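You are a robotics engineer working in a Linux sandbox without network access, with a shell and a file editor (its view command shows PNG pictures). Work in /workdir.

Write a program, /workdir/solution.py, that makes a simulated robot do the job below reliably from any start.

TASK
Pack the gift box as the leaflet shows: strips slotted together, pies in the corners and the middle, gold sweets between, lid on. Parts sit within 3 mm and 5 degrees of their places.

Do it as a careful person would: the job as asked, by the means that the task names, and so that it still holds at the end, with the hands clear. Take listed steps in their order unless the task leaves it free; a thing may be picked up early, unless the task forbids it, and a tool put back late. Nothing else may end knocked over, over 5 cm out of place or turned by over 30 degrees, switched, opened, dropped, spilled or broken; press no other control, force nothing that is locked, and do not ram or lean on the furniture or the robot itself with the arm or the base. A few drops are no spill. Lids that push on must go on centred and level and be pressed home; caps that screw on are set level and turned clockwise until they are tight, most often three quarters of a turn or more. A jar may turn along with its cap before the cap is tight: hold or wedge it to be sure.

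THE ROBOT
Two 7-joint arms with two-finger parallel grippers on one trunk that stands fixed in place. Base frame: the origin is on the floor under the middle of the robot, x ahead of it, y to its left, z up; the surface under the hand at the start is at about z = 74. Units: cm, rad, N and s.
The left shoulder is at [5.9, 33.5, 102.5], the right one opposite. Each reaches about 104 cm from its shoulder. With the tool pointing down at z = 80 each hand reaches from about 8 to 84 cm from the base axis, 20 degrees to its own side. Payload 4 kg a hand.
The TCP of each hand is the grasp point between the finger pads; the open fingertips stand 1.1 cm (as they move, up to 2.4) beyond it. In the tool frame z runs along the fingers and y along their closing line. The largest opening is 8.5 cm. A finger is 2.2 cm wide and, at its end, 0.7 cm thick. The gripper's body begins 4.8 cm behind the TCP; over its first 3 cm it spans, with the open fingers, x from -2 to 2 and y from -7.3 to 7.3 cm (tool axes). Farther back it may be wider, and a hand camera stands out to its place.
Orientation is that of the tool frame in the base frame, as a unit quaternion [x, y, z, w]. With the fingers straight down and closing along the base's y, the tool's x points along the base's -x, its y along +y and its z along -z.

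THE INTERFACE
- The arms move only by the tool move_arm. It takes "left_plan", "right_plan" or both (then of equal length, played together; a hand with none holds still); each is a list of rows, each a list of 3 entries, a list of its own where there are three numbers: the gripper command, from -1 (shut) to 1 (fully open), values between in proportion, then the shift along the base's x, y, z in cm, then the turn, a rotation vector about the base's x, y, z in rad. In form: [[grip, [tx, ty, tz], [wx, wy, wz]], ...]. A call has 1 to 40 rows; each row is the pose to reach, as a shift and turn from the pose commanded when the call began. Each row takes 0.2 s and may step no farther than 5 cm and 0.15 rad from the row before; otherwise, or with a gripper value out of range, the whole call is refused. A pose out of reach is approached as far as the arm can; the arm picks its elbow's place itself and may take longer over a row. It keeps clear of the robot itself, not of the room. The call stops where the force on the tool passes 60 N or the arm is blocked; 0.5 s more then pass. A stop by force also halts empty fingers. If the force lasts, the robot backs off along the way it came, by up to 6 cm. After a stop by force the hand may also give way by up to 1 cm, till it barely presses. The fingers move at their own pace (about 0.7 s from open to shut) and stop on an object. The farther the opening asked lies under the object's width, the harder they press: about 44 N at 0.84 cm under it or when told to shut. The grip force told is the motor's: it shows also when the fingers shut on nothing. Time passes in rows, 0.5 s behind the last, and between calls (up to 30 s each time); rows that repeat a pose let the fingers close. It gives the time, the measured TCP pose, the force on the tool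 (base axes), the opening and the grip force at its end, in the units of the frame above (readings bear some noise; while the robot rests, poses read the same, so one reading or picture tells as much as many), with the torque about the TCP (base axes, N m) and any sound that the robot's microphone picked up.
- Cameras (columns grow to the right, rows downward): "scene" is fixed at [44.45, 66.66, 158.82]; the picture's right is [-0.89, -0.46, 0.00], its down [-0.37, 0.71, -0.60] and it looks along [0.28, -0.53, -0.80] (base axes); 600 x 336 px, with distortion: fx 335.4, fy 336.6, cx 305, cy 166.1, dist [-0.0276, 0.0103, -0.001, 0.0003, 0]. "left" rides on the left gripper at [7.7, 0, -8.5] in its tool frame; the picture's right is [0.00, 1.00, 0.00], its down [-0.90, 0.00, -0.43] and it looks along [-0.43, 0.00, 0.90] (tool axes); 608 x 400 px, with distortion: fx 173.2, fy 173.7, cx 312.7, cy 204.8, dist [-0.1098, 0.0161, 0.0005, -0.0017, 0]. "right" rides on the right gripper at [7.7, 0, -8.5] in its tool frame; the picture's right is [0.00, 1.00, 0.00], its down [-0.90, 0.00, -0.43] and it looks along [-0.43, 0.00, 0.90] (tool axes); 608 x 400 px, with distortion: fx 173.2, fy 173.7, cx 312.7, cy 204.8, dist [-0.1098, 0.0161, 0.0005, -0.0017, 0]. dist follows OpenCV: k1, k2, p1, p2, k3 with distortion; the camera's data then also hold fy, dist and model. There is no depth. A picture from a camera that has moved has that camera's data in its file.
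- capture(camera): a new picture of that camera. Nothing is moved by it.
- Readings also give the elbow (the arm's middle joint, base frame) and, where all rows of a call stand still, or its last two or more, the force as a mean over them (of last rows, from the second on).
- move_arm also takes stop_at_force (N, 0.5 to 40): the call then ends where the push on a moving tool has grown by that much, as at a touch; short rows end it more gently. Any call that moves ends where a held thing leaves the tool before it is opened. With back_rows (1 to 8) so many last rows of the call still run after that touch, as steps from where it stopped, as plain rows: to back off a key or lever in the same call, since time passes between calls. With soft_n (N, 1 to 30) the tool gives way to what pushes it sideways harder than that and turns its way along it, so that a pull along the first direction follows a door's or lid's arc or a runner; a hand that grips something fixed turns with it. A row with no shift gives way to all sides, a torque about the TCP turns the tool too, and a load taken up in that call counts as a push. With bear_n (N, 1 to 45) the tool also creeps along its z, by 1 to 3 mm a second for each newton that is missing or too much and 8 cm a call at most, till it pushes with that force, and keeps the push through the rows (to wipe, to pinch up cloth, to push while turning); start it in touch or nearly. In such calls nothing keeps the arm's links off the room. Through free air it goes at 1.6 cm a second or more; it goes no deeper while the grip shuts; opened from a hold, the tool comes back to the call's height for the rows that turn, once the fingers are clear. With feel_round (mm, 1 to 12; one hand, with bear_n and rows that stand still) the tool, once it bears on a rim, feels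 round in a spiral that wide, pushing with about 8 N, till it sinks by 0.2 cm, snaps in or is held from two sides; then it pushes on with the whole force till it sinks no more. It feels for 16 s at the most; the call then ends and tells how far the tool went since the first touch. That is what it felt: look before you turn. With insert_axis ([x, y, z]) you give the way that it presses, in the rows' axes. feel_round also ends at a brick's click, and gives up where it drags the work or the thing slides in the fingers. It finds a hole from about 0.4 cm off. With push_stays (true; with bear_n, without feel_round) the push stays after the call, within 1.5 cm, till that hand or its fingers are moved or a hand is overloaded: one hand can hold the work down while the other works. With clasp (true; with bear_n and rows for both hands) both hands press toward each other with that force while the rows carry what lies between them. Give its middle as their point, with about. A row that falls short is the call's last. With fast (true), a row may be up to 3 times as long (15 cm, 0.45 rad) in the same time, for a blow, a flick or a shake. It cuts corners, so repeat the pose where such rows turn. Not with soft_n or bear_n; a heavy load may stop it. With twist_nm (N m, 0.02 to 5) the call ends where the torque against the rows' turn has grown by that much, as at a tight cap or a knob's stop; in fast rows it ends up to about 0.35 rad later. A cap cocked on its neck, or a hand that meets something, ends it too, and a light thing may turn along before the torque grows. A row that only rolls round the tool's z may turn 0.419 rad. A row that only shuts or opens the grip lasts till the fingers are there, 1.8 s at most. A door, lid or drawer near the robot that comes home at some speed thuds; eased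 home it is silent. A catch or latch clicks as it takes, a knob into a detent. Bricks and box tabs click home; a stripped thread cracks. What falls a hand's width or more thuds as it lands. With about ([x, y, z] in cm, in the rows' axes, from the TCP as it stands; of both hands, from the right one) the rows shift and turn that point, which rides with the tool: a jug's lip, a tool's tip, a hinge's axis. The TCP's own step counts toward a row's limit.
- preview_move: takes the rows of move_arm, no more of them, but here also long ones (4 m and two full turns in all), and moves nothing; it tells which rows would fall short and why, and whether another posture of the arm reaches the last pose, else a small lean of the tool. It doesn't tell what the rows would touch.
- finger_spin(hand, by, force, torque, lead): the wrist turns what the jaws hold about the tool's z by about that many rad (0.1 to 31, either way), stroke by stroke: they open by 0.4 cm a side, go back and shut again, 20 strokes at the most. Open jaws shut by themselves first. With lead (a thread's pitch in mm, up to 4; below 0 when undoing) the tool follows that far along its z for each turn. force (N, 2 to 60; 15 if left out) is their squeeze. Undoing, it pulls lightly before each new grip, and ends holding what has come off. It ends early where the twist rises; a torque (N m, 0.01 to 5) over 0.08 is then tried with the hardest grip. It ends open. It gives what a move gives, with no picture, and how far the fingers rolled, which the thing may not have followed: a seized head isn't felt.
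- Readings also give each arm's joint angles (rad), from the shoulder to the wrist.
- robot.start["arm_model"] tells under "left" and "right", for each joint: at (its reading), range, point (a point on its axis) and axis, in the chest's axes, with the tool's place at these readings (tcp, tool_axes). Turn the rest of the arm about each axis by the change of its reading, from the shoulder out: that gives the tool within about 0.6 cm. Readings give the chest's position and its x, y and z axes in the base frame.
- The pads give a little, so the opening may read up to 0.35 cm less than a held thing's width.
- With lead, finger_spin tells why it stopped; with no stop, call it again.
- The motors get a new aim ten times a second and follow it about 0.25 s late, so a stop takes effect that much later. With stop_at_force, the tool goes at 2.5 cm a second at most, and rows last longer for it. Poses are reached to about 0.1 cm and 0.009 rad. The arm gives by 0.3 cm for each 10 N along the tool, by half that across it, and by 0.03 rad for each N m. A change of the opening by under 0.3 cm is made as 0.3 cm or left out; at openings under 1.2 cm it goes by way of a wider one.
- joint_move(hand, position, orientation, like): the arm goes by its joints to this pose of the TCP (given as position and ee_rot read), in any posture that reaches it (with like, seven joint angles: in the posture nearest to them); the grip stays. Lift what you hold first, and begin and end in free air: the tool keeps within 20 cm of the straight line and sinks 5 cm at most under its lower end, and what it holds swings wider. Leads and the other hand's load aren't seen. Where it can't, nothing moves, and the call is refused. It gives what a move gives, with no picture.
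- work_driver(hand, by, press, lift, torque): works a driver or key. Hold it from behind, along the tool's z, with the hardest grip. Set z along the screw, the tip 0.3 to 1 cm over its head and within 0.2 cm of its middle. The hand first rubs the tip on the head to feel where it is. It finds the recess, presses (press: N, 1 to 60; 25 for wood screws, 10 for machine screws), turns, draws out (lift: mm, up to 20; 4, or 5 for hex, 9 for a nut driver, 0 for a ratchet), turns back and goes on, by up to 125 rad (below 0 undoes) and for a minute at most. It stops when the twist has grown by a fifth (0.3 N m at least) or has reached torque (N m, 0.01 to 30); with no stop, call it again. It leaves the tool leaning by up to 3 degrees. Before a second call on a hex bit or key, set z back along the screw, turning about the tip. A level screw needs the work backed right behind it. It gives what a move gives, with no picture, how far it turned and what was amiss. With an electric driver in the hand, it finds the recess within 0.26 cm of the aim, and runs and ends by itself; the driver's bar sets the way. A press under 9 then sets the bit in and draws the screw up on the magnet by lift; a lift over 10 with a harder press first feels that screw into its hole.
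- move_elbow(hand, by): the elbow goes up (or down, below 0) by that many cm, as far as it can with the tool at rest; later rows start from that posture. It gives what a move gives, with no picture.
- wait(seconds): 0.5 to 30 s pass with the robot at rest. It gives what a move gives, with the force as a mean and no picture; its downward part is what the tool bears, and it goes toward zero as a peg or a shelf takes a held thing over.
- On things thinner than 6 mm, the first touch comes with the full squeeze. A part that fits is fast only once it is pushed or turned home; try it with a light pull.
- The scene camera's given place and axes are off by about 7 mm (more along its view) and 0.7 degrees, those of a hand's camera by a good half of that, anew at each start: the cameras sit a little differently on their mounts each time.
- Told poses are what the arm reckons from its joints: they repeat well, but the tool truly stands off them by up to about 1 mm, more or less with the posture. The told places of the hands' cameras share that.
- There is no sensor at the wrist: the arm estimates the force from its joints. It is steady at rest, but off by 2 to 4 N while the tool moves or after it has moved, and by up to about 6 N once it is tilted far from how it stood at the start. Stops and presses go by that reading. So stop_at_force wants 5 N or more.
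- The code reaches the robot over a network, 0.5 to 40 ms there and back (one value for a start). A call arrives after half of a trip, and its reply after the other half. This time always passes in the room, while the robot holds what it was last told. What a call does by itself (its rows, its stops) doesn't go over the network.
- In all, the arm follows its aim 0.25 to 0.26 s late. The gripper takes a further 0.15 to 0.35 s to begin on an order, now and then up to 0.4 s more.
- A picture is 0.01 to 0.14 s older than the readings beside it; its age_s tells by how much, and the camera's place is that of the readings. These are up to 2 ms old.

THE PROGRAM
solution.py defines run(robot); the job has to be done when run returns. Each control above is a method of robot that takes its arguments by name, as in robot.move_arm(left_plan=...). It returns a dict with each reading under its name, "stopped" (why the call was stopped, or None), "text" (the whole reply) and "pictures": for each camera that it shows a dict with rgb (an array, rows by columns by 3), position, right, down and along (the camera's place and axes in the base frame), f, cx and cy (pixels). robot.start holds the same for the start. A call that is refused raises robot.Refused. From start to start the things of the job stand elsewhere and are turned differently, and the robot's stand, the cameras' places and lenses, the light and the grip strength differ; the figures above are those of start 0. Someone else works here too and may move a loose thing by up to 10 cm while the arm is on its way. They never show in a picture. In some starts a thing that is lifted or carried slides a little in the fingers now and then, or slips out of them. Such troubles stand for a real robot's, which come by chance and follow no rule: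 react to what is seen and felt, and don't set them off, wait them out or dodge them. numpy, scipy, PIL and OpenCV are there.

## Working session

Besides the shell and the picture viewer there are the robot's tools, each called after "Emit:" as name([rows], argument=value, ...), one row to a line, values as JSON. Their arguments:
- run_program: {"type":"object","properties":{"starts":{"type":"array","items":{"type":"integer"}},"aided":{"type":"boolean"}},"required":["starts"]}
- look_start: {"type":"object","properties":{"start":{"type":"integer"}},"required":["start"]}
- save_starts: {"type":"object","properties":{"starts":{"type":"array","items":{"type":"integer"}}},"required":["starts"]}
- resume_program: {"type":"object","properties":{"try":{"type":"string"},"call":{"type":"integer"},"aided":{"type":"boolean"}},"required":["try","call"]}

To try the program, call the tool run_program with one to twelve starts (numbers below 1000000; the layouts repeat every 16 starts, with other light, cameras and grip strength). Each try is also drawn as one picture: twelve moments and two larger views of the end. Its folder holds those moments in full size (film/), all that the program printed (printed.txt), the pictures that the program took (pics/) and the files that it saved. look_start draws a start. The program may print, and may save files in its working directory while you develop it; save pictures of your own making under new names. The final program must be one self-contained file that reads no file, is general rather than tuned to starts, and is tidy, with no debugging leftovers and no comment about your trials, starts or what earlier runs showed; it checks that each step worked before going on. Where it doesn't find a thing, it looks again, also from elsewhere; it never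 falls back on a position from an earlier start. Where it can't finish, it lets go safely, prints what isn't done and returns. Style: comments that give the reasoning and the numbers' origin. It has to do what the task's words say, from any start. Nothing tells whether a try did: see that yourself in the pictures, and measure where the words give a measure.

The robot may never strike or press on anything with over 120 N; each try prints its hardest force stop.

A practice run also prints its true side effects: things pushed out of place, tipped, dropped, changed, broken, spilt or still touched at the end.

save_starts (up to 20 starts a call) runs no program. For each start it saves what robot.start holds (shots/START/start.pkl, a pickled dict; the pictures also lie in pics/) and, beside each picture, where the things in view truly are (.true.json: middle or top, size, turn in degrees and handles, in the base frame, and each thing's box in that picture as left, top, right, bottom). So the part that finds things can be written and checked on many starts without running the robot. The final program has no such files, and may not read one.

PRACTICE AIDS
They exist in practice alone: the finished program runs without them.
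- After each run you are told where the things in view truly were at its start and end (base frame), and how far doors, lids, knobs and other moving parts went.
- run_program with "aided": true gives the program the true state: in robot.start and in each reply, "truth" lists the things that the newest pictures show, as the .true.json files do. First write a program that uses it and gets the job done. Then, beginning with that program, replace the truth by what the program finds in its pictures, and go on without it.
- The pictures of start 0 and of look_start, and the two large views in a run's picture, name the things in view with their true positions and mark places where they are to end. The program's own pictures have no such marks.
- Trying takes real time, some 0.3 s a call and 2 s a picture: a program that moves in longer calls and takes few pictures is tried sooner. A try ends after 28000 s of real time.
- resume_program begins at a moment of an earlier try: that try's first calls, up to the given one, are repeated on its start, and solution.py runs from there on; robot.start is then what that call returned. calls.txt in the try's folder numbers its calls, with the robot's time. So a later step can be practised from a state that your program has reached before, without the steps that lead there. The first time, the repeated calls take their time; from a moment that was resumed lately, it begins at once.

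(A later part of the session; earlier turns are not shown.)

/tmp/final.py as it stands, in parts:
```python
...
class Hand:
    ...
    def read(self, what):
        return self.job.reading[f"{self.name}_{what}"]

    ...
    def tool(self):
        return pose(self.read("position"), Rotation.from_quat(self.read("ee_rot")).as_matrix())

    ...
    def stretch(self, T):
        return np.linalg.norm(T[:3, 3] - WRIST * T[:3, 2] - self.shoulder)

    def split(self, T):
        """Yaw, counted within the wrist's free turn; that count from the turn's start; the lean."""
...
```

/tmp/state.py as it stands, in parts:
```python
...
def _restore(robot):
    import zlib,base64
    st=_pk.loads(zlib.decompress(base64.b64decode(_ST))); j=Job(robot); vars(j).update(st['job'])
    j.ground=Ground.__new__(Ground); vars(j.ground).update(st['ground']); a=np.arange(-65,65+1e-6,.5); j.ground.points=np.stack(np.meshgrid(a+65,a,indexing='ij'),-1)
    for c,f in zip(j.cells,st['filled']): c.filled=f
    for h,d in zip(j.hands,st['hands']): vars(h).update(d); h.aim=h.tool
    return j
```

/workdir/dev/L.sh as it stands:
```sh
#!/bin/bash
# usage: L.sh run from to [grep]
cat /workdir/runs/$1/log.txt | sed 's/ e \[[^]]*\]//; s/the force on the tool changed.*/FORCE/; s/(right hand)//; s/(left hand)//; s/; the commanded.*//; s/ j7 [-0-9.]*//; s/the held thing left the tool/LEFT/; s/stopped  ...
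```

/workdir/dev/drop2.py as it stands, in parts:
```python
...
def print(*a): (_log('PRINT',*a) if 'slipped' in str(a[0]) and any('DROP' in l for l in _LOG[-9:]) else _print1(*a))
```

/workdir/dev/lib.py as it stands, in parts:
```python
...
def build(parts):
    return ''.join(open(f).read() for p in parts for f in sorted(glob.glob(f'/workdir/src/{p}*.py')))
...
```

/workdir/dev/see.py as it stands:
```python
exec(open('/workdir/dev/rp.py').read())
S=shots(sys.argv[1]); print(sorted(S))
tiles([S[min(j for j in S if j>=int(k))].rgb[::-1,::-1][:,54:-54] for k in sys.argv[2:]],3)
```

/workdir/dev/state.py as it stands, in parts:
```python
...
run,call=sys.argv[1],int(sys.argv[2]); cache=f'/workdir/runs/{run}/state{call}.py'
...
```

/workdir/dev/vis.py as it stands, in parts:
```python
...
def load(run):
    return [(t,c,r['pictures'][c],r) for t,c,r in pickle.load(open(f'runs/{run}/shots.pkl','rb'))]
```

```bash
cd /workdir && cat src/p6_strips.py
```

```text
    # -- Carrying

    def best_turn(self, hand, place, held, turns):
        """Of a symmetric thing's equal turns at place, the one that suits the arm best."""
        options = [place @ flat(0, 0, 0, k * 2 * np.pi / turns) for k in range(turns)]
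        return min(options, key=lambda T: hand.awkwardness(T @ inverse(held)))

    def bring_over(self, hand, place, low, high):
        """Carry the load, which spans low to high, over its place in the box, following the box
        if that has been moved. Returns the picture in which the box was measured."""
        for _ in range(4):
            goal = raised(self.box @ place @ inverse(hand.held), OVER)
            hand.travel(goal, goal[2, 3], 3)
            picture = self.look(hand)
            hand.check_load()
            if self.see_box(hand, picture, [block(low, high, hand.tool @ hand.held)]):
                return picture
            if self.box_strain(self.box[:3, 3]) > 2:
                self.fetch_box()
                self.park(self.other(hand))
        raise Trouble("the box does not stay in one place")

    # -- Strips

    def choose_strip(self, slots_up):
        """Look down on the rack and take the nearest strip whose slots point that way."""
        hand, near = self.left, self.rack[:3, 3]
        hand.asked = 8.5
        view = self.best_turn(hand, self.rack, inverse(tool_pose([1.5, 0, 11], 0)), 2) @ tool_pose([1.5, 0, 11], 0)
        hand.travel(hand.drawn_in(view), self.table + CARRY)

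        def find(picture, half):
            fits = [(notch_depth(picture, f.T), f.T) for f in self.loose_strips(picture, near, half - 5)]
            wanted = [T for depth, T in fits if (depth > 0.22) == slots_up]
            if wanted:
                self.note_strips([T for _, T in fits])
            return wanted

        wanted = self.seek("a strip with its slots " + ("up" if slots_up else "down"), hand, near, find, self.look(hand))
        return min(wanted, key=lambda T: gap(T, pose(hand.shoulder)))

    def pick_strip(self, slots_up):
        hand = self.left
        strip = self.choose_strip(slots_up)
        for roll in np.array([0, 2, -2, 4, -4, 6, -6]) * DEG:  # a strip at the end of the reach may lean a little
            grip = tool_pose([0, 0, 2.3], 0, 0, roll)  # the tips reach down 1.2 cm, clear of the rack
            strip = self.best_turn(hand, strip, inverse(grip), 2)
            if hand.stretch(raised(strip @ grip, 2.5)) < REACH[1] + 1:
                break
        hand.asked = 2.2
        hand.travel(raised(strip @ grip, 2.5), self.table + 6.5)
        picture = self.look(hand)
        fit = Fit(strip_outline, strip, [picture], reach=0.6)
        if not trusted([fit], 45, 0.5):  # its edges are faint over the dark rack
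            raise Trouble("the strip is no longer where it was")
        hand.settle(raised(fit.T @ grip, 2))
        if hand.lower((fit.T @ grip)[2, 3], step=0.4) > 0.3:
            raise Trouble("the fingers met something over the strip")
        self.hold_strip(hand, fit.T)
        self.strips = [T for T in self.strips if gap(T, fit.T) > 1.5]
        hand.move(raised(hand.aim, 1.5), 1)

    def hold_strip(self, hand, strip):
        """Shut on a strip's faces. The pads square it up and centre it; only its slope stays."""
        hand.grip(0)
        if not 0.12 < hand.opening < 0.5:
            raise Trouble("the fingers missed the strip")
        T = inverse(hand.tool) @ strip
        x, y = unit(T[:3, 0] * [1, 0, 1]), Y * np.sign(T[1, 1])
        hand.take(strip_outline, hand.tool @ pose(T[:3, 3] * [1, 0, 1], np.c_[x, y, np.cross(x, y)]))
        self.taken_from = strip

    def place_strip(self, hand, groove):
        """Lower the strip into its grooves; returns how far above its seat the hand was stopped."""
        groove = inverse(self.box) @ self.best_turn(hand, self.box @ groove, hand.held, 2)
        for _ in range(4):
            picture = self.bring_over(hand, groove, -STRIP / 2 - 0.15, STRIP / 2 + 0.15)
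            fit = Fit(strip_outline, hand.tool @ hand.held, [picture], (1, 0.2, 0, 0, 0, 0.2), 0.8)
            if trusted([fit], 20, 0.5):
                hand.held = inverse(hand.tool) @ fit.T
            seat = self.box @ groove @ inverse(hand.held)
            if hand.miss(raised(seat, OVER))[0] > 0.3:
                continue  # measure again from right above
            hand.settle(raised(seat, OVER))
            short = hand.lower(seat[2, 3] - 0.1)
            if short < 0.9:  # a strip that misses the slots of the others stops 1.1 cm high
                hand.release(1.6)
                self.lost_at = self.box @ groove
                hand.move(raised(hand.aim, 6), 2)
                return short
            hand.move(raised(seat, OVER), 1)
        raise Trouble("the strip does not go into its grooves")

    def press_strip(self, hand, groove):
        """Shut fingers across a strip's top edge push it home, and their height tells that it is."""
        across = tool_pose(Z * (STRIP[2] / 2 + tip_length(0)), np.pi / 2)
        top = self.best_turn(hand, self.box @ groove, inverse(across), 2) @ across
        hand.asked = 0
        hand.travel(raised(top, 2.5), self.table + CARRY)
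        error = hand.lower(top[2, 3] - 0.6) - 0.6
        hand.move(raised(hand.aim, 6), 2)
        if abs(error) > 0.25:
            raise Trouble("the strip does not sit in its grooves")

    def seek_fallen_strip(self, groove):
        """Pose of the strip that went missing, with its z towards the edge that belongs on top."""
        hand = self.left
        standing = [(T, STRIP / 2) for T in self.strips]
        red = [(T, STRIP / 2 + 0.2) for T in self.strips + [self.box @ T for T in self.seated]]
        red += [(self.lid, np.array(half)) for half in ([BOX_HALF, 1.4, 0.1], [1.4, BOX_HALF, 0.1], [2, 2, KNOB_HEIGHT])]
        twist = np.clip(hand.split(hand.tool)[1], 20 * DEG, 270 * DEG)
        for height, half in ((13, 18), (22, 32)):
            views = [self.look_at(hand, apply(self.lost_at, [x, 0, 0]) + y * unit(np.cross(Z, self.lost_at[:3, 0])), height, twist)
                     for x, y in np.array([[-1, 4], [3, 0], [-1, -4]]) * height / 7]
            if gap(self.lost_at, self.box) < 8:
                self.see_box(hand, views[1])
            fit = find_fallen_strip(views, self.lost_at[:3, 3], half, self.table, [self.box @ groove, self.taken_from],
                                    red, self.box_blocks() + standing)
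            if fit:
                self.lost_at = fit.T @ pose(np.zeros(3), turn(X * np.pi * (len(self.seated) >= 2)))
                return self.lost_at
        raise Trouble("the fallen strip is not to be seen")

    def fallen_grips(self, hand, strip):
        """(cost, tool pose, width) of ways to take a strip as it lies: by its faces from its top edge,
        ready to be set in, or else near an end, where it leaves room for the other hand."""
        blocks, axis = self.all_blocks(), strip[:3, 0]
        for flip, roll in itertools.product((1, -1), np.arange(-40, 41, 10) * DEG):
            R = tool_pose(np.zeros(3), heading(flip * axis), np.arcsin(flip * axis[2]), roll)[:3, :3]
            _, half_width, half_depth = np.abs(R.T @ strip[:3, :3]) @ STRIP / 2
            slant = np.arccos(min(1, np.abs(R[:, 1] @ strip[:3, 1:3]).max()))
            by_edges = half_width > half_depth
            ready = not by_edges and R[:, 2] @ strip[:3, 2] < 0
            opening = 2 * half_width + 0.9
            skin = hand_skin(opening)
            for x in (0, 5.6, -5.6) if ready else (7.2, -7.2, 6.4, -6.4, 5.6, -5.6, 4.8, -4.8, 0.8, -0.8):
                T = pose(apply(strip, x * X), R) @ pose(Z * (by_edges * (half_depth + 0.3) - tip_length(opening)))
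                # How much too early the fingers would be stopped: 0.3 cm on the bare table.
                short = max(0, sunk(apply(T, skin), blocks, 0.3))
                yield (hand.awkwardness(raised(T, 3)) + abs(roll) + 6 * slant ** 2 + 0.1 * abs(abs(x) - 7 * (not ready))
                       + 3 * short + 6 * max(0, short - 0.4) + sum(gap(T, old) < 1 for old in self.tried), T, opening)

    def pick_fallen_strip(self, strip):
        hand = self.left
        _, grip, hand.asked = min(self.fallen_grips(hand, strip), key=lambda o: o[0])
        self.tried.append(grip)
        hand.travel(grip @ pose(-3 * Z), self.table + CARRY)
        hand.settle(grip @ pose(-2 * Z))
        if hand.feel(2 * grip[:3, 2], 5) and hand.feel(grip[:3, 3] - hand.aim[:3, 3], 5):
            hand.move(hand.tool @ pose(-0.1 * Z))  # off what the strip lies on
        if abs(grip[:3, 1] @ strip[:3, 1]) > 0.7:
            self.hold_strip(hand, strip)
        else:
            hand.grip(STRIP[2] - 0.25)  # gently, as card buckles when squeezed edge to edge
            hand.wait()
            if hand.read("grasp_force") < 1:
                raise Trouble("the fingers missed the strip")
            hand.take(strip_outline, strip)
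            hand.held[1, 3] = 0
        self.lost_at = None
        hand.move(raised(hand.aim, 6), 1.5)
        hand.check_load()

    def hand_over(self, giver):
        """Pass the strip on, so that it is held by its faces from its top edge. The two hands meet
        in front of the chest, each leaning in from its own side by half the angle between them."""
        taker, given = self.other(giver), inverse(giver.held)
        lean = pose(np.zeros(3), turn(X * np.arctan2(-given[1, 2], -given[2, 2]) / 2))
        x = -5.6 * np.sign(given[0, 3]) * (abs(given[0, 3]) < HANDS_APART)
        options = []
        for yaw, flip in itertools.product(np.arange(0, 360, 15) * DEG, (0, np.pi)):
            strip, grip = flat(50, 5, self.table + 20, yaw) @ lean, tool_pose([x, 0, 2.3], flip)
            options.append((sum(h.awkwardness(T) + 3 * h.side * T[1, 2] for h, T in ((giver, strip @ given), (taker, strip @ grip))),
                            strip, grip))
        _, strip, grip = min(options, key=lambda o: o[0])
        self.park(taker)
        giver.travel(strip @ given, self.table + 16)
        taker.asked = 2.4
        taker.move(raised(strip @ grip @ pose(-7 * Z), 6))
        views = [self.look(giver), self.look(taker)]
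        taker.move(strip @ grip @ pose(-4 * Z))
        views.append(self.look(taker))
        fits = [Fit(strip_outline, giver.tool @ giver.held @ pose(np.zeros(3), turn(X * roll)), views, (2, 1, 1, 4, 1, 1), 1.0)
                for roll in (0, 0.4, -0.4)]
        fit = trusted(sorted(fits, key=lambda f: -f.count), 80, 0.55)
        giver.check_load()
        if not fit:
            raise Trouble("the strip is not in the fingers as it was")
        taker.settle(fit.T @ grip @ pose(-2 * Z))
        taker.settle(fit.T @ grip, 0.5)
        try:
            self.hold_strip(taker, fit.T)
        except Trouble:
            taker.grip(2.4)
            taker.move(taker.aim @ pose(-6 * Z))
            raise
        taker.source = giver.source
        giver.release(giver.opening + 1)
        giver.move(giver.aim @ pose(-6 * Z), 2)
        fit = trusted([Fit(strip_outline, taker.tool @ taker.held, [self.look(h) for h in self.hands], (1, 0.1, 1, 0, 1, 0.1), 0.6)], 50)
        if fit:
            taker.held = inverse(taker.tool) @ fit.T
        self.park(giver)

    def pack_strip(self, groove):
        if not (self.left.holding or self.right.holding):
            self.park(self.right)
            if self.lost_at is None:
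                self.pick_strip(len(self.seated) < 2)
            else:
                strip = self.seek_fallen_strip(groove)
                ends = apply(inverse(self.box @ groove) @ strip, [[-8, 0, 1], [8, 0, 1]])
                if (np.abs(ends[:, 1:] - [0, 1.3]) > [0.4, 0.9]).any():
                    self.pick_fallen_strip(strip)
        for hand in self.hands:
            if hand.holding and hand.held[2, 2] > -0.7:
                self.hand_over(hand)
        hand = self.right if self.right.holding else self.left
        # Stopped high, the strip has either slid in the fingers or not gone home.
        if not hand.holding or self.place_strip(hand, groove) > 0.3:
            self.press_strip(hand, groove)
        self.lost_at, self.tried = None, []
        self.seated.append(groove)
```

Emit:
run_program(starts=[65,66,67,68,69,70,71,72], aided=true)

```text
start 65: the program ran to its end; ended at 570 s after 442 calls; force stops 0; side effects: none; picture: runs/036_start65/film.png
truly, at the start (base frame, cm): wooden gift box middle [59.3, -2.4, 76.1], turned -93.0 degrees; slotted card strip middle [50.3, 20.2, 75.7], turned -99.0 degrees; slotted card strip middle [53.8, 19.6, 75.7], turned -99.0 degrees; slotted card strip middle [57.4, 19.1, 75.7], turned -99.0 degrees; slotted card strip middle [61.0, 18.5, 75.7], turned -99.0 degrees; little pie middle [53.3, -24.4, 76.2], turned -84.0 degrees; foil wrapped sweet middle [61.9, -38.0, 76.1], turned -47.0 degrees; little pie middle [54.0, -31.6, 76.2], turned -10.0 degrees; foil wrapped sweet middle [67.6, -23.0, 76.1], turned 27.0 degrees; little pie middle [54.7, -38.7, 76.2], turned 64.0 degrees; foil wrapped sweet middle [68.3, -30.1, 76.1], turned 101.0 degrees; little pie middle [60.5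, -23.7, 76.2], turned 138.0 degrees; foil wrapped sweet middle [69.1, -37.3, 76.1], turned 175.0 degrees; little pie middle [61.2, -30.9, 76.2], turned -148.0 degrees; gift box lid middle [78.0, 23.9, 75.5], turned -120.0 degrees; slate board middle [61.2, -30.9, 74.4], turned -84.0 degrees
truly, at the end (base frame, cm): wooden gift box middle [59.4, -2.4, 76.1], turned -93.0 degrees; slotted card strip middle [62.1, -2.5, 75.6], turned -93.0 degrees; slotted card strip middle [56.6, -2.2, 75.6], turned -92.0 degrees; slotted card strip middle [59.2, -5.2, 75.6], turned 177.0 degrees; slotted card strip middle [59.5, 0.5, 75.6], turned 177.0 degrees; little pie middle [53.3, -24.4, 76.2], turned -84.0 degrees; foil wrapped sweet middle [61.9, -38.0, 76.1], turned -47.0 degrees; little pie middle [54.0, -31.6, 76.2], turned -10.0 degrees; foil wrapped sweet middle [67.6, -23.0, 76.1], turned 27.0 degrees; little pie middle [54.7, -38.7, 76.2], turned 64.0 degrees; foil wrapped sweet middle [68.3, -30.1, 76.1], turned 101.0 degrees; little pie middle [65.7, -3.6, 76.3], turned 38.0 degrees; foil wrapped sweet middle [69.1, -37.3, 76.1], turned 175.0 degrees; little pie middle [61.2, -30.9, 76.2], turned -148.0 degrees; gift box lid middle [78.0, 23.9, 75.5], turned -120.0 degrees; packing leaflet middle [88.2, -16.5, 87.3], turned -95.0 degrees
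#115 DROP pie 25 ('[64.2,-3.8,76.5]', 122)
#147   pie 122/121 e0.1
#162 a pie: it has slipped out of the fingers
#189   pie 123/123 e0.1
#210 a pie: it has slipped out of the fingers
#238   pie 123/122 e0.1
#253 a pie: it has slipped out of the fingers
#281   pie 123/122 e0.1
#301 a pie: it has slipped out of the fingers
#329   pie 80/75 e0.2
#344 a pie: it has slipped out of the fingers
#371   pie 80/78 e0.1
#392 a pie: it has slipped out of the fingers
#419   pie 80/77 e0.2
#440 a pie: it has slipped out of the fingers
#440 gave up on a pie
#442 Not in place: lid (1), pies (5), sweets (4)
calls 442 real 1148

start 66: the program ran to its end; ended at 263 s after 188 calls; force stops 0; side effects: none; picture: runs/036_start66/film.png
truly, at the start (base frame, cm): wooden gift box middle [58.6, 1.3, 76.1], turned -113.0 degrees; slotted card strip middle [49.3, 31.5, 75.7], turned -119.0 degrees; slotted card strip middle [52.4, 29.8, 75.7], turned -119.0 degrees; slotted card strip middle [55.6, 28.0, 75.7], turned -119.0 degrees; slotted card strip middle [58.7, 26.3, 75.7], turned -119.0 degrees; little pie middle [56.1, -18.3, 76.2], turned -86.0 degrees; foil wrapped sweet middle [64.3, -32.2, 76.1], turned -49.0 degrees; little pie middle [56.6, -25.5, 76.2], turned -12.0 degrees; foil wrapped sweet middle [70.4, -17.3, 76.1], turned 25.0 degrees; little pie middle [57.1, -32.7, 76.2], turned 62.0 degrees; foil wrapped sweet middle [70.9, -24.5, 76.1], turned 99.0 degrees; little pie middle [63.3, -17.8, 76.2], turned 136.0 degrees; foil wrapped sweet middle [71.5, -31.7, 76.1], turned 173.0 degrees; little pie middle [63.8, -25.0, 76.2], turned -150.0 degrees; gift box lid middle [80.0, 30.0, 75.5], turned 72.0 degrees; slate board middle [63.8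, -25.0, 74.4], turned -86.0 degrees
truly, at the end (base frame, cm): 
#70 a strip: it has slipped out of the fingers
#129 a pie: the pie is no longer where it was
#151 a pie: the right arm was stopped: it fell short
#156 a pie: the right arm was stopped: it fell short
#161 a pie: the right arm was stopped: it fell short
#166 a pie: the right arm was stopped: it fell short
#171 a pie: the right arm was stopped: it fell short
#176 a pie: the right arm was stopped: it fell short
#181 a pie: the right arm was stopped: it fell short
#181 gave up on a pie
#188 Not in place: lid (1), pies (5), sweets (4)
calls 188 real 541

start 67: the program ran to its end; ended at 1487 s after 1135 calls; force stops 0; side effects: none; picture: runs/036_start67/film.png
truly, at the start (base frame, cm): wooden gift box middle [66.5, 8.4, 76.1], turned -89.0 degrees; slotted card strip middle [53.0, 31.6, 75.7], turned -86.0 degrees; slotted card strip middle [56.6, 31.8, 75.7], turned -86.0 degrees; slotted card strip middle [60.2, 32.1, 75.7], turned -86.0 degrees; slotted card strip middle [63.8, 32.3, 75.7], turned -86.0 degrees; little pie middle [59.9, -14.3, 76.2], turned -96.0 degrees; foil wrapped sweet middle [65.6, -29.4, 76.1], turned -59.0 degrees; little pie middle [59.2, -21.5, 76.2], turned -22.0 degrees; foil wrapped sweet middle [74.3, -15.8, 76.1], turned 15.0 degrees; little pie middle [58.5, -28.7, 76.2], turned 52.0 degrees; foil wrapped sweet middle [73.5, -23.0, 76.1], turned 89.0 degrees; little pie middle [67.1, -15.1, 76.2], turned 126.0 degrees; foil wrapped sweet middle [72.8, -30.1, 76.1], turned 163.0 degrees; little pie middle [66.4, -22.2, 76.2], turned -160.0 degrees; gift box lid middle [87.8, 26.5, 75.5], turned -99.0 degrees; slate board middle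 [66.4, -22.2, 74.4], turned -96.0 degrees
truly, at the end (base frame, cm): wooden gift box middle [55.8, 3.3, 76.1], turned -89.0 degrees; slotted card strip middle [58.6, 3.3, 75.6], turned -89.0 degrees; slotted card strip middle [53.0, 3.2, 75.6], turned -89.0 degrees; slotted card strip middle [55.9, 0.5, 75.6], turned -179.0 degrees; slotted card strip middle [55.7, 6.1, 75.6], turned -179.0 degrees; little pie middle [61.2, 8.9, 75.9], turned -168.0 degrees; foil wrapped sweet middle [65.6, -29.4, 76.1], turned -59.0 degrees; little pie middle [49.9, 8.8, 75.9], turned 93.0 degrees; foil wrapped sweet middle [41.9, -20.4, 75.3], turned 159.0 degrees; little pie middle [58.5, -28.7, 76.2], turned 52.0 degrees; foil wrapped sweet middle [73.5, -23.0, 76.1], turned 89.0 degrees; little pie middle [61.4, -2.2, 75.9], turned -3.0 degrees; foil wrapped sweet middle [72.8, -30.1, 76.1], turned 163.0 degrees; little pie middle [66.4, -22.2, 76.2], turned -160.0 degrees; gift box lid middle [87.8, 26.5, 75.5], turned -99.0 degrees; strip rest middle [58.6, 31.9, 74.7], turned -84.0 degrees
#84 a strip: it has slipped out of the fingers
#115 a strip: it has slipped out of the fingers
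#216 DROP pie 9 ('[65.9,-12.7,80.5]', 0)
#219 a pie: the right arm was stopped: it fell short
#253 a pie: it has slipped out of the fingers
#283 a pie: the right arm was stopped: it fell short
#311 a pie: the right arm was stopped: it fell short
#340   pie 0/0 e0.1
#380   pie 0/17 e0.7
#431   sweet 0/0 e0.1
#457   sweet 0/0 e0.1
#482   sweet 0/0 e0.1
#508   sweet 0/0 e0.1
#508 a pie: a fallen treat does not come to stand upright
#534   sweet 0/0 e0.1
#560   sweet 0/0 e0.1
#585   sweet 0/0 e0.1
#611   sweet 0/0 e0.1
#637   sweet 0/0 e0.1
#663   sweet 0/0 e0.1
#663 a pie: a fallen treat does not come to stand upright
#690   sweet 0/0 e0.1
#716   sweet 0/0 e0.1
#742   sweet 0/0 e0.1
#768   sweet 0/0 e0.1
#794   sweet 0/0 e0.1
#820   sweet 0/0 e0.1
#820 a pie: a fallen treat does not come to stand upright
#845   sweet 0/0 e0.1
#871   sweet 0/0 e0.1
#897   sweet 0/0 e0.1
#923   sweet 0/0 e0.1
#949   sweet 0/0 e0.1
#975   sweet 0/0 e0.1
#975 a pie: a fallen treat does not come to stand upright
#1003   sweet 0/0 e0.1
#1029   sweet 0/0 e0.1
#1055   sweet 0/0 e0.0
#1081   sweet 0/0 e0.1
#1107   sweet 0/0 e0.0
#1133   sweet 0/0 e0.1
#1133 a pie: a fallen treat does not come to stand upright
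#1133 gave up on a pie
#1135 Not in place: lid (1), pies (2), sweets (4)
calls 1135 real 2815

start 68: the program ran to its end; ended at 669 s after 495 calls; force stops 0; side effects: none; picture: runs/036_start68/film.png
truly, at the start (base frame, cm): wooden gift box middle [69.4, 7.6, 76.1], turned -108.0 degrees; slotted card strip middle [59.4, 30.2, 75.7], turned -75.0 degrees; slotted card strip middle [62.8, 31.1, 75.7], turned -75.0 degrees; slotted card strip middle [66.3, 32.1, 75.7], turned -75.0 degrees; slotted card strip middle [69.8, 33.0, 75.7], turned -75.0 degrees; little pie middle [55.2, -16.5, 76.2], turned -77.0 degrees; foil wrapped sweet middle [65.6, -28.8, 76.1], turned -40.0 degrees; little pie middle [56.9, -23.5, 76.2], turned -3.0 degrees; foil wrapped sweet middle [69.2, -13.2, 76.1], turned 34.0 degrees; little pie middle [58.6, -30.5, 76.2], turned 71.0 degrees; foil wrapped sweet middle [70.9, -20.2, 76.1], turned 108.0 degrees; little pie middle [62.2, -14.8, 76.2], turned 145.0 degrees; foil wrapped sweet middle [72.6, -27.2, 76.1], turned -178.0 degrees; little pie middle [63.9, -21.8, 76.2], turned -141.0 degrees; gift box lid middle [93.7, 33.5, 75.5], turned 165.0 degrees; slate board middle [63.9, -21.8, 74.4], turned -77.0 degrees
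truly, at the end (base frame, cm): wooden gift box middle [55.3, 3.6, 76.1], turned -108.0 degrees; gift box lid middle [55.3, 3.7, 79.1], turned 72.0 degrees; slate board middle [63.9, -21.8, 74.4], turned -77.0 degrees; strip rest middle [64.5, 31.6, 74.7], turned -75.0 degrees
#226 DROP pie 24 ('[56.6,-9.6,75.4]', 0)
#259   pie 0/0 e0.1
#327 DROP sweet 4 ('[69.2,-16.4,76.1]', 0)
#358   sweet 0/0 e0.1
#441 the lid: the lid is no longer where it was
#462 DROP lid 11 None
#495 The box is packed and closed.
calls 495 real 1364

start 69: the program ran to its end; ended at 467 s after 325 calls; force stops 0; side effects: none; picture: runs/036_start69/film.png
truly, at the start (base frame, cm): wooden gift box middle [64.7, 6.3, 76.1], turned -102.0 degrees; slotted card strip middle [55.3, 28.6, 75.7], turned -96.0 degrees; slotted card strip middle [58.9, 28.2, 75.7], turned -96.0 degrees; slotted card strip middle [62.4, 27.8, 75.7], turned -96.0 degrees; slotted card strip middle [66.0, 27.4, 75.7], turned -96.0 degrees; little pie middle [55.7, -16.1, 76.2], turned -82.0 degrees; foil wrapped sweet middle [64.8, -29.4, 76.1], turned -45.0 degrees; little pie middle [56.7, -23.3, 76.2], turned -8.0 degrees; foil wrapped sweet middle [69.9, -14.1, 76.1], turned 29.0 degrees; little pie middle [57.7, -30.4, 76.2], turned 66.0 degrees; foil wrapped sweet middle [70.9, -21.3, 76.1], turned 103.0 degrees; little pie middle [62.8, -15.1, 76.2], turned 140.0 degrees; foil wrapped sweet middle [71.9, -28.4, 76.1], turned 177.0 degrees; little pie middle [63.8, -22.3, 76.2], turned -146.0 degrees; gift box lid middle [84.2, 32.1, 75.5], turned -86.0 degrees; slate board middle [63.8, -22.3, 74.4], turned -82.0 degrees
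truly, at the end (base frame, cm): wooden gift box middle [53.6, 5.4, 76.1], turned -99.0 degrees; slotted card strip middle [56.4, 5.0, 75.6], turned -99.0 degrees; slotted card strip middle [50.9, 5.9, 75.6], turned -99.0 degrees; slotted card strip middle [53.2, 2.7, 75.6], turned 171.0 degrees; slotted card strip middle [54.1, 8.2, 75.6], turned 171.0 degrees; little pie middle [60.0, 10.2, 75.9], turned -84.0 degrees; foil wrapped sweet middle [64.8, -29.5, 76.1], turned -45.0 degrees; little pie middle [48.8, 11.8, 75.9], turned -3.0 degrees; foil wrapped sweet middle [69.9, -14.3, 76.1], turned 29.0 degrees; little pie middle [28.6, -27.8, 73.1], turned -124.0 degrees; foil wrapped sweet middle [71.0, -21.4, 76.1], turned 103.0 degrees; little pie middle [58.3, -1.0, 75.9], turned 137.0 degrees; foil wrapped sweet middle [72.0, -28.5, 76.1], turned 177.0 degrees; little pie middle [47.2, 0.8, 75.9], turned -151.0 degrees; gift box lid middle [84.2, 32.1, 75.5], turned -86.0 degrees; strip rest middle [60.6, 28.0, 74.7], turned -96.0 degrees
#234 DROP pie 25 ('[55.,-7.9,73.1]', 180)
#275   none
#283 a pie: a pie is not to be seen
#290 a pie: a pie is not to be seen
#297 a pie: a pie is not to be seen
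#304 a pie: a pie is not to be seen
#311 a pie: a pie is not to be seen
#318 a pie: a pie is not to be seen
#325 a pie: a pie is not to be seen
#325 gave up on a pie
#325 Not in place: lid (1), pies (1), sweets (4)
calls 325 real 1096

start 70: the program ran to its end; ended at 935 s after 693 calls; force stops 0; side effects: none; picture: runs/036_start70/film.png
truly, at the start (base frame, cm): wooden gift box middle [66.0, 16.2, 76.1], turned -91.0 degrees; slotted card strip middle [50.2, 33.9, 75.7], turned -71.0 degrees; slotted card strip middle [53.7, 35.1, 75.7], turned -71.0 degrees; slotted card strip middle [57.1, 36.2, 75.7], turned -71.0 degrees; slotted card strip middle [60.5, 37.4, 75.7], turned -71.0 degrees; little pie middle [60.6, -3.8, 76.2], turned -90.0 degrees; foil wrapped sweet middle [67.7, -18.2, 76.1], turned -53.0 degrees; little pie middle [60.5, -11.0, 76.2], turned -16.0 degrees; foil wrapped sweet middle [75.0, -3.9, 76.1], turned 21.0 degrees; little pie middle [60.5, -18.2, 76.2], turned 58.0 degrees; foil wrapped sweet middle [74.9, -11.1, 76.1], turned 95.0 degrees; little pie middle [67.8, -3.8, 76.2], turned 132.0 degrees; foil wrapped sweet middle [74.9, -18.3, 76.1], turned 169.0 degrees; little pie middle [67.7, -11.0, 76.2], turned -154.0 degrees; gift box lid middle [77.4, 43.4, 75.5], turned -116.0 degrees; slate board middle [67.7, -11.0, 74.4], turned -90.0 degrees
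truly, at the end (base frame, cm): wooden gift box middle [47.6, 11.3, 76.1], turned -90.0 degrees; gift box lid middle [47.7, 11.3, 79.1], turned 90.0 degrees; strip rest middle [55.3, 35.6, 74.7], turned -71.0 degrees; slate board middle [67.7, -11.0, 74.4], turned -90.0 degrees
#74 a strip: it has slipped out of the fingers
#239 DROP pie 16 ('[53.1,-1.4,75.4]', 0)
#273   pie 0/0 e0.1
#321 a pie: it has slipped out of the fingers
#351   pie 0/0 e0.1
#419 DROP sweet 11 ('[67.5,-3.2,76.1]', 0)
#450   sweet 0/0 e0.0
#494 DROP sweet 21 ('[54.3,-3.7,75.3]', 0)
#527   sweet 0/0 e0.0
#541 a sweet: the fingers met something beside the sweet
#552 a sweet: the fingers met something beside the sweet
#563 a sweet: the fingers met something beside the sweet
#574 a sweet: the fingers met something beside the sweet
#585 a sweet: the fingers met something beside the sweet
#660 DROP lid 15 ('[61.4,44.,76.7]', 9)
#693 The box is packed and closed.
calls 693 real 1844

start 71: the program ran to its end; ended at 815 s after 583 calls; force stops 0; side effects: none; picture: runs/036_start71/film.png
truly, at the start (base frame, cm): wooden gift box middle [75.3, 5.2, 76.1], turned -98.0 degrees; slotted card strip middle [67.7, 32.0, 75.7], turned -90.0 degrees; slotted card strip middle [71.3, 32.0, 75.7], turned -90.0 degrees; slotted card strip middle [74.9, 32.0, 75.7], turned -90.0 degrees; slotted card strip middle [78.5, 32.0, 75.7], turned -90.0 degrees; little pie middle [62.3, -16.0, 76.2], turned -96.0 degrees; foil wrapped sweet middle [67.9, -31.0, 76.1], turned -59.0 degrees; little pie middle [61.5, -23.1, 76.2], turned -22.0 degrees; foil wrapped sweet middle [76.6, -17.5, 76.1], turned 15.0 degrees; little pie middle [60.8, -30.3, 76.2], turned 52.0 degrees;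 foil wrapped sweet middle [75.9, -24.7, 76.1], turned 89.0 degrees; little pie middle [69.5, -16.7, 76.2], turned 126.0 degrees; foil wrapped sweet middle [75.1, -31.8, 76.1], turned 163.0 degrees; little pie middle [68.7, -23.9, 76.2], turned -160.0 degrees; gift box lid middle [102.7, 24.4, 75.5], turned -128.0 degrees; slate board middle [68.7, -23.9, 74.4], turned -96.0 degrees
truly, at the end (base frame, cm): wooden gift box middle [56.5, 2.0, 76.1], turned -97.0 degrees; gift box lid middle [56.6, 2.0, 79.1], turned 174.0 degrees; slate board middle [68.7, -23.9, 74.4], turned -96.0 degrees; strip rest middle [73.4, 32.0, 74.7], turned -89.0 degrees
#60 a strip: it has slipped out of the fingers
#252 DROP pie 10 ('[62.4,-16.9,76.2]', 0)
#285   pie 0/0 e0.1
#356 DROP sweet 8 ('[71.7,-10.,75.3]', 0)
#387   sweet 0/0 e0.1
#415   sweet 0/0 e0.0
#429 a sweet: the fingers met something beside the sweet
#532 the lid: the lid is no longer where it was
#549 the lid: it has slipped out of the fingers
#583 The box is packed and closed.
calls 583 real 1615

start 72: the program ran to its end; ended at 809 s after 600 calls; force stops 0; side effects: none; picture: runs/036_start72/film.png
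truly, at the start (base frame, cm): wooden gift box middle [57.3, 5.0, 76.1], turned -97.0 degrees; slotted card strip middle [46.8, 29.4, 75.7], turned -80.0 degrees; slotted card strip middle [50.4, 30.0, 75.7], turned -80.0 degrees; slotted card strip middle [53.9, 30.7, 75.7], turned -80.0 degrees; slotted card strip middle [57.4, 31.3, 75.7], turned -80.0 degrees; little pie middle [50.0, -21.8, 76.2], turned -62.0 degrees; foil wrapped sweet middle [63.2, -31.0, 76.1], turned -25.0 degrees; little pie middle [53.4, -28.1, 76.2], turned 12.0 degrees; foil wrapped sweet middle [62.7, -14.9, 76.1], turned 49.0 degrees; little pie middle [56.9, -34.5, 76.2], turned 86.0 degrees; foil wrapped sweet middle [66.1, -21.3, 76.1], turned 123.0 degrees; little pie middle [56.3, -18.4, 76.2], turned 160.0 degrees; foil wrapped sweet middle [69.5, -27.6, 76.1], turned -163.0 degrees; little pie middle [59.8, -24.7, 76.2], turned -126.0 degrees; gift box lid middle [80.1, 29.9, 75.5], turned -90.0 degrees; slate board middle [59.8, -24.7, 74.4], turned -62.0 degrees
truly, at the end (base frame, cm): wooden gift box middle [49.3, 2.0, 76.1], turned -98.0 degrees; slotted card strip middle [52.1, 1.6, 75.6], turned -98.0 degrees; slotted card strip middle [46.5, 2.4, 75.6], turned -98.0 degrees; slotted card strip middle [48.9, -0.8, 75.6], turned 172.0 degrees; slotted card strip middle [49.7, 4.7, 75.6], turned 172.0 degrees; little pie middle [54.0, -4.4, 75.9], turned -62.0 degrees; foil wrapped sweet middle [49.9, 7.5, 75.8], turned -24.0 degrees; little pie middle [42.9, -2.8, 75.9], turned 12.0 degrees; foil wrapped sweet middle [54.9, 1.2, 75.8], turned 57.0 degrees; little pie middle [49.3, 2.0, 75.9], turned 70.0 degrees; foil wrapped sweet middle [63.3, -6.9, 72.6],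 turned 60.0 degrees; little pie middle [55.7, 6.8, 75.9], turned 160.0 degrees; foil wrapped sweet middle [48.5, -3.6, 75.8], turned -163.0 degrees; little pie middle [44.5, 8.3, 75.9], turned -129.0 degrees; gift box lid middle [80.1, 29.9, 75.5], turned -90.0 degrees; strip rest middle [52.0, 30.4, 74.7], turned -81.0 degrees
#224 DROP pie 26 ('[51.2,-7.3,79.6]', 0)
#234 a pie: it has slipped out of the fingers
#264   sweet 0/0 e0.1
#292   pie 79/69 e0.2
#335   pie 0/0 e0.1
#402 DROP sweet 5 ('[62.8,-15.6,76.1]', 0)
#435   sweet 0/0 e0.1
#458 DROP sweet 10 ('[63.3,-6.8,72.6]', 180)
#499   none
#551 a sweet: a sweet is not to be seen
#558 a sweet: a sweet is not to be seen
#565 a sweet: a sweet is not to be seen
#572 a sweet: a sweet is not to be seen
#579 a sweet: a sweet is not to be seen
#586 a sweet: a sweet is not to be seen
#593 a sweet: a sweet is not to be seen
#600 a sweet: a sweet is not to be seen
#600 gave up on a sweet
#600 Not in place: lid (1), sweets (1)
calls 600 real 1749
```

```bash
cd /workdir && W=150 dev/L.sh 036_start66 124 158 | head -50; python3 dev/see.py 036_start66 123 129 133 140 150 156 >/dev/null
```

```text
   #124 t186 r 8 [18.76,15.53,-10.] -> [58.84,-15.33,87.9] w8.50/8.51 g0.2 F [-0.8,-1.2,-1.1] 
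   #126 t193 r 21 [-2.75,-2.96,-5.15] -> [56.08,-18.25,82.75] w4.90/4.92 g0.1 F [0.3,0.5,0.2] 
   #127 t194 r 5 [-0.46,-0.5,-0.84] -> [55.56,-18.81,81.9] w4.90/4.92 g0.0 F [-1.,1.3,0.6] 
   #128 t195 r 1 [0.01,0.01,-0.83] -> [55.53,-18.83,81.1] w4.90/4.92 g0.1 F [-0.9,1.9,-0.7] 
  FIT pick_treat pie n0 s0.00 [55.99,-18.35,74.71] step [0.,,0.,0.,0.]  
PRINT a pie: the pie is no longer where it was
   #130 t196 r 1 [0.,0.,0.] -> [55.62,-18.8,81.08] w5.32/5.31 g0.1 F [-1.1,1.2,-0.4] 
   #131 t197 r 3 [0.,0.,2.33] -> [55.62,-18.74,83.48] w5.32/5.31 g0.0 F [-1.3,0.1,0.7] 
>> pick_treat #131
   #132 t198 r 2 [0.,0.,1.98] -> [55.52,-18.76,85.4] w8.50/8.51 g0.0 F [-0.5,0.1,-0.2] 
   #133 t203 r 21 [2.72,2.88,2.15] -> [58.3,-15.85,87.48] w8.50/8.51 g0.1 F [-0.3,1.3,0.1] 
   #134 t204 r 5 [0.44,0.46,0.37] -> [58.78,-15.46,87.88] w8.50/8.51 g0.1 F [-1.5,1.2,0.1] 
   #136 t208 r 7 [0.96,-5.83,-5.99] -> [59.72,-21.32,81.99] w4.90/4.92 g0.0 F [-0.8,2.1,-1.3] 
   #137 t209 r 1 [-0.,0.01,-0.78] -> [59.66,-21.31,81.13] w4.90/4.92 g0.0 F [-0.8,-2.,1.9] 
  FIT pick_treat pie n57 s0.95 [59.69,-21.23,74.71] step [-0.,0.04,,0.,0.21]  
   #139 t210 r 1 [-0.01,0.04,-0.39] -> [59.69,-21.2,80.73] w4.90/4.92 g0.0 F [-2.,-1.,-0.3] 
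   #140 t211 r 7 [-0.,-0.,-2.59] -> [59.7,-21.23,78.17] w4.90/4.92 g0.1 F [0.,0.,-0.7] 
   #141 t212 r 1 [0.,0.,0.] -> [59.71,-21.24,78.17] w3.88/3.93 g0.0 F [-1.,1.4,-0.7] 
   #142 t214 r 1 [0.,0.,0.] -> [59.7,-21.24,78.21] w3.68/3.70 g1.7 F [-1.4,1.2,0.1] 
>> place_treat #145
   #146 t218 r 3 [0.,0.,4.46] -> [59.7,-21.25,82.67] w3.68/3.70 g1.2 F [-0.5,-0.4,-2.4] 
   #147 t223 r 21 [3.14,21.9,-0.01] -> [62.82,0.66,82.54] w3.68/3.70 g1.3 F [-1.1,1.4,-0.3] 
   #148 t223 r 5 [0.54,3.78,0.02] -> [62.76,0.74,82.57] w3.68/3.70 g1.3 F [-1.4,1.4,-1.7] 
   #149 t224 r 5 [0.61,3.71,0.04] -> [62.68,0.94,82.53] w3.68/3.70 g0.6 F [-1.4,0.1,0.6] 
   #150 t225 r 5 [0.69,3.51,0.08] -> [62.65,1.1,82.53] w3.68/3.70 g1.0 F [-0.9,-0.3,-1.] 
   #151 t225 r 5 [0.72,3.35,0.08] -> [62.53,1.17,82.55] w3.68/3.70 g1.0 F [1.,-0.2,-0.9] 
PRINT a pie: the right arm was stopped: it fell short
   #152 t226 r 2 [-0.83,-0.45,0.86] -> [61.73,0.78,83.43] w3.68/3.70 g1.3 F [-0.9,0.2,0.3] 
>> place_treat #152
   #153 t228 r 4 [1.67,3.72,-0.81] -> [62.01,1.56,83.2] w3.68/3.70 g1.4 F [0.5,1.3,-1.4] 
   #154 t228 r 4 [1.36,2.89,-0.59] -> [61.97,1.65,83.17] w3.68/3.70 g0.7 F [0.7,1.9,-1.3] 
   #155 t229 r 4 [1.4,2.8,-0.56] -> [61.96,1.66,83.15] w3.68/3.70 g1.5 F [-0.7,2.3,-0.5] 
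   #156 t230 r 4 [1.41,2.79,-0.54] -> [61.91,1.77,83.04] w3.68/3.70 g0.5 F [0.2,1.2,-0.9] 
PRINT a pie: the right arm was stopped: it fell short
   #157 t230 r 2 [-0.81,-0.46,0.37] -> [61.08,1.38,83.51] w3.68/3.70 g1.1 F [-0.1,1.8,0.] 
>> place_treat #157
   #158 t232 r 4 [2.27,3.13,-0.83] -> [61.59,1.98,83.27] w3.68/3.70 g0.7 F [-0.7,1.1,0.6] Traceback (most recent call last):
  File "/workdir/dev/see.py", line 3, in <module>
    tiles([S[min(j for j in S if j>=int(k))].rgb[::-1,::-1][:,54:-54] for k in sys.argv[2:]],3)
             ~~~^^^^^^^^^^^^^^^^^^^^^^^^^^^
ValueError: min() iterable argument is empty
```

View /tmp/m.png

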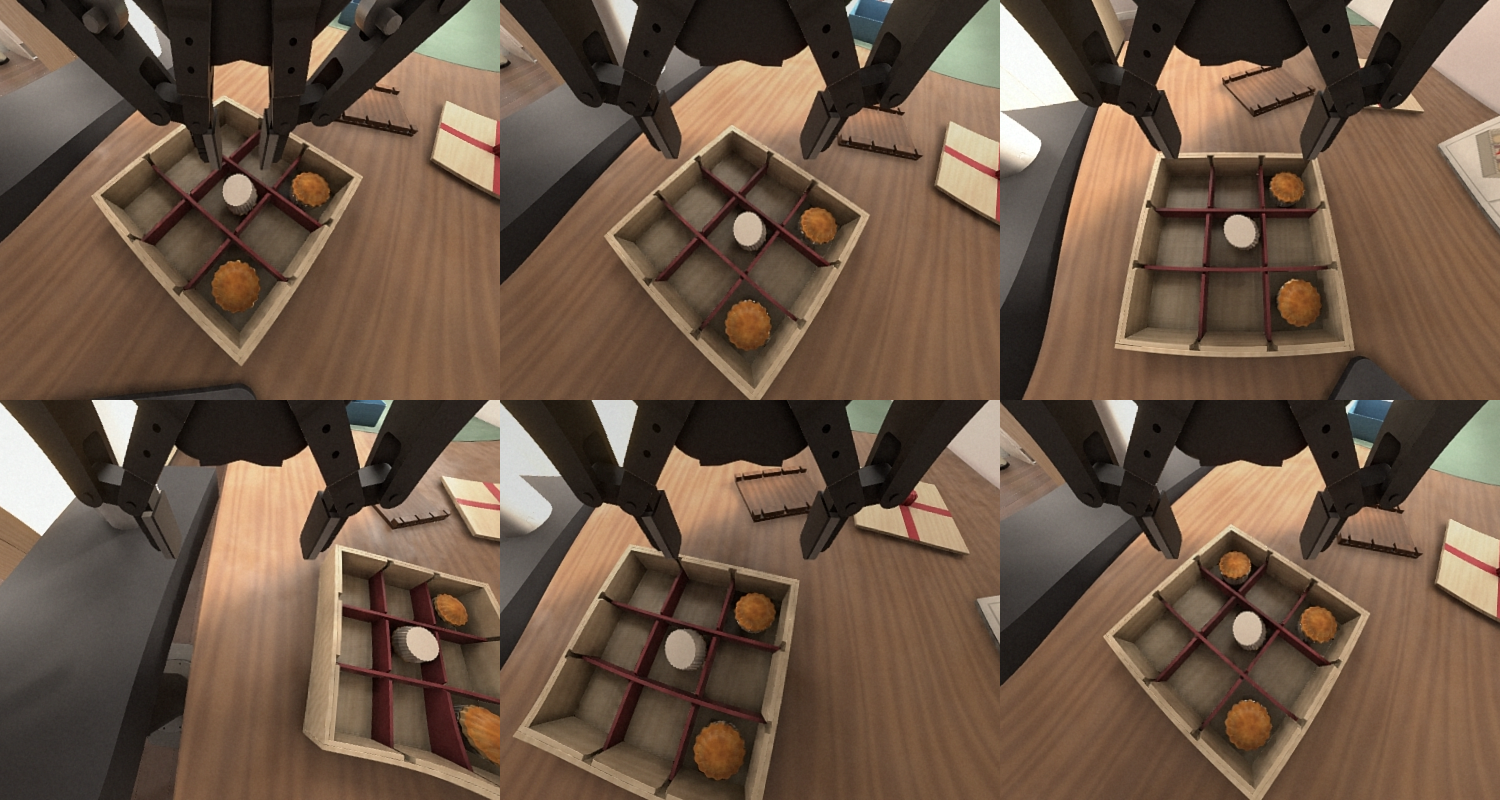

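```bash
cd /workdir && cat > dev/job.py <<'E'
# J(run,call) -> Job restored with the present source, no robot
exec(open('/workdir/dev/rp.py').read()); exec(build(['p4','p5','p6','p7','p8','p9']))
import subprocess,types; _pk=pickle
def J(run,call):
    subprocess.run(['python3','/workdir/dev/state.py',run,str(call)]); exec(open('/tmp/state.py').read(),globals())
    rec=pickle.load(open(f'/workdir/runs/{run}/rec.pkl','rb'))
    j=_restore(types.SimpleNamespace(start=rec[call][2])); j.rec=rec; return j
np.set_printoptions(precision=2,suppress=True,linewidth=200)
E
python3 - <<'E'
exec(open('/workdir/dev/job.py').read())
j=J('036_start66',147); h=j.right
print(j.ground.right_edge,h.way,j.box[:3,3])
for k in (123,124,126,128,137,147,148,151,156,181):
    j.reading=j.rec[k][2]; print(k,h.tool[:3,3],np.degrees(h.split(h.tool)[1]).round(),np.degrees(h.split(h.tool)[2]).round(),round(h.stretch(h.tool),1),h.read('joint angles'),h.read('elbow'))
print(j.rec[148][2]['text'][:900])
print(j.rec[148][2]['left_position'],j.rec[148][2]['left_elbow'])
print([ (q['range']) for q in j.rec[0][2]['arm_model']['right']['joints']] if 'joints' in j.rec[0][2]['arm_model']['right'] else j.rec[0][2]['arm_model']['right'].get('range'))
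E
```

```text
-59.0 1.0 [56.09  1.23 78.11]
123 [ 40.05 -30.82  97.9 ] 25.0 [ 0. -0.  0.] 43.2 [0.897, 0.216, 1.009, 1.943, -0.208, 1.093, -2.431] [12.6, -26.11, 143.49]
124 [ 58.84 -15.33  87.9 ] 28.0 [-0.  0.  0.] 58.3 [0.691, 0.805, 0.703, 1.358, -0.529, 1.169, -2.262] [30.0, -13.99, 131.39]
126 [ 56.08 -18.25  82.75] 184.0 [ 0. -0.  0.] 53.7 [0.276, 0.731, -0.016, 1.534, 0.019, 0.878, 0.073] [33.19, -25.91, 133.8]
128 [ 55.53 -18.83  81.1 ] 210.0 [0. 0. 0.] 52.6 [0.194, 0.752, -0.136, 1.571, 0.127, 0.827, 0.438] [34.21, -28.0, 133.3]
137 [ 59.66 -21.31  81.13] 11.0 [  0. -15.   0.] 48.0 [0.567, 0.749, 0.604, 1.768, -0.86, 0.625, -2.208] [30.71, -17.99, 132.99]
147 [62.82  0.66 82.54] 150.0 [ -0. -15.   0.] 73.8 [0.475, 1.414, 0.122, 0.044, -0.257, 1.908, -0.545] [43.21, -14.49, 108.99]
148 [62.76  0.74 82.57] 151.0 [ -0. -15.   0.] 73.8 [0.478, 1.421, 0.122, 0.028, -0.255, 1.918, -0.532] [43.2, -14.4, 108.71]
151 [62.53  1.17 82.55] 154.0 [ -0. -14.   0.] 73.8 [0.492, 1.407, 0.129, 0.059, -0.246, 1.899, -0.469] [42.81, -13.91, 109.3]
156 [61.91  1.77 83.04] 160.0 [ -0. -14.   0.] 73.9 [0.515, 1.415, 0.171, 0.021, -0.265, 1.934, -0.367] [42.5, -13.0, 108.9]
181 [61.05  2.71 83.24] 170.0 [ -0. -13.   0.] 73.8 [0.555, 1.403, 0.204, 0.038, -0.253, 1.932, -0.18] [41.6, -11.61, 109.41]
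time: 223.3
left_position: [39.97, 33.26, 97.93]
left_ee_rot: [-0.212, 0.977, -0.001, 0.0]
left_wrist_force: [-0.8, -1.1, 0.0]
left_wrist_torque: [0.12, -0.05, 0.04]
left_grip_width: 1.58
left_grasp_force: 0.0
left_joint angles: [-0.44, 0.187, -0.499, 1.908, 0.101, 1.072, 2.613]
left_elbow: [12.61, 36.81, 143.9]
right_position: [62.76, 0.74, 82.57]
right_ee_rot: [0.992, -0.013, -0.129, -0.003]
right_wrist_force: [-1.4, 1.4, -1.7]
right_wrist_torque: [-0.09, 0.13, 0.1]
right_grip_width: 3.7
right_grasp_force: 1.3
right_joint angles: [0.478, 1.421, 0.122, 0.028, -0.255, 1.918, -0.532]
right_elbow: [43.2, -14.4, 108.71]
right hand out of reach, approached as far as the arm can: row 1 (row 1: joint 4 at its end (1 is at the shoulder); short by 0.5 cm and 0.052 rad)
right joints allow a turn about the tool's z of: [2.443, -3.491]
chest position: [0.0, 0.0, 102.49]
chest axes: [[1.0, 0.0, 0.0]
[39.97, 33.26, 97.93] [12.61, 36.81, 143.9]
[[-3.05433, 3.05433], [-2.19911, 2.19911], [-3.05433, 3.05433], [0.03491, 2.53073], [-3.05433, 3.05433], [-2.04204, 2.04204], [-3.05433, 3.05433]]
```

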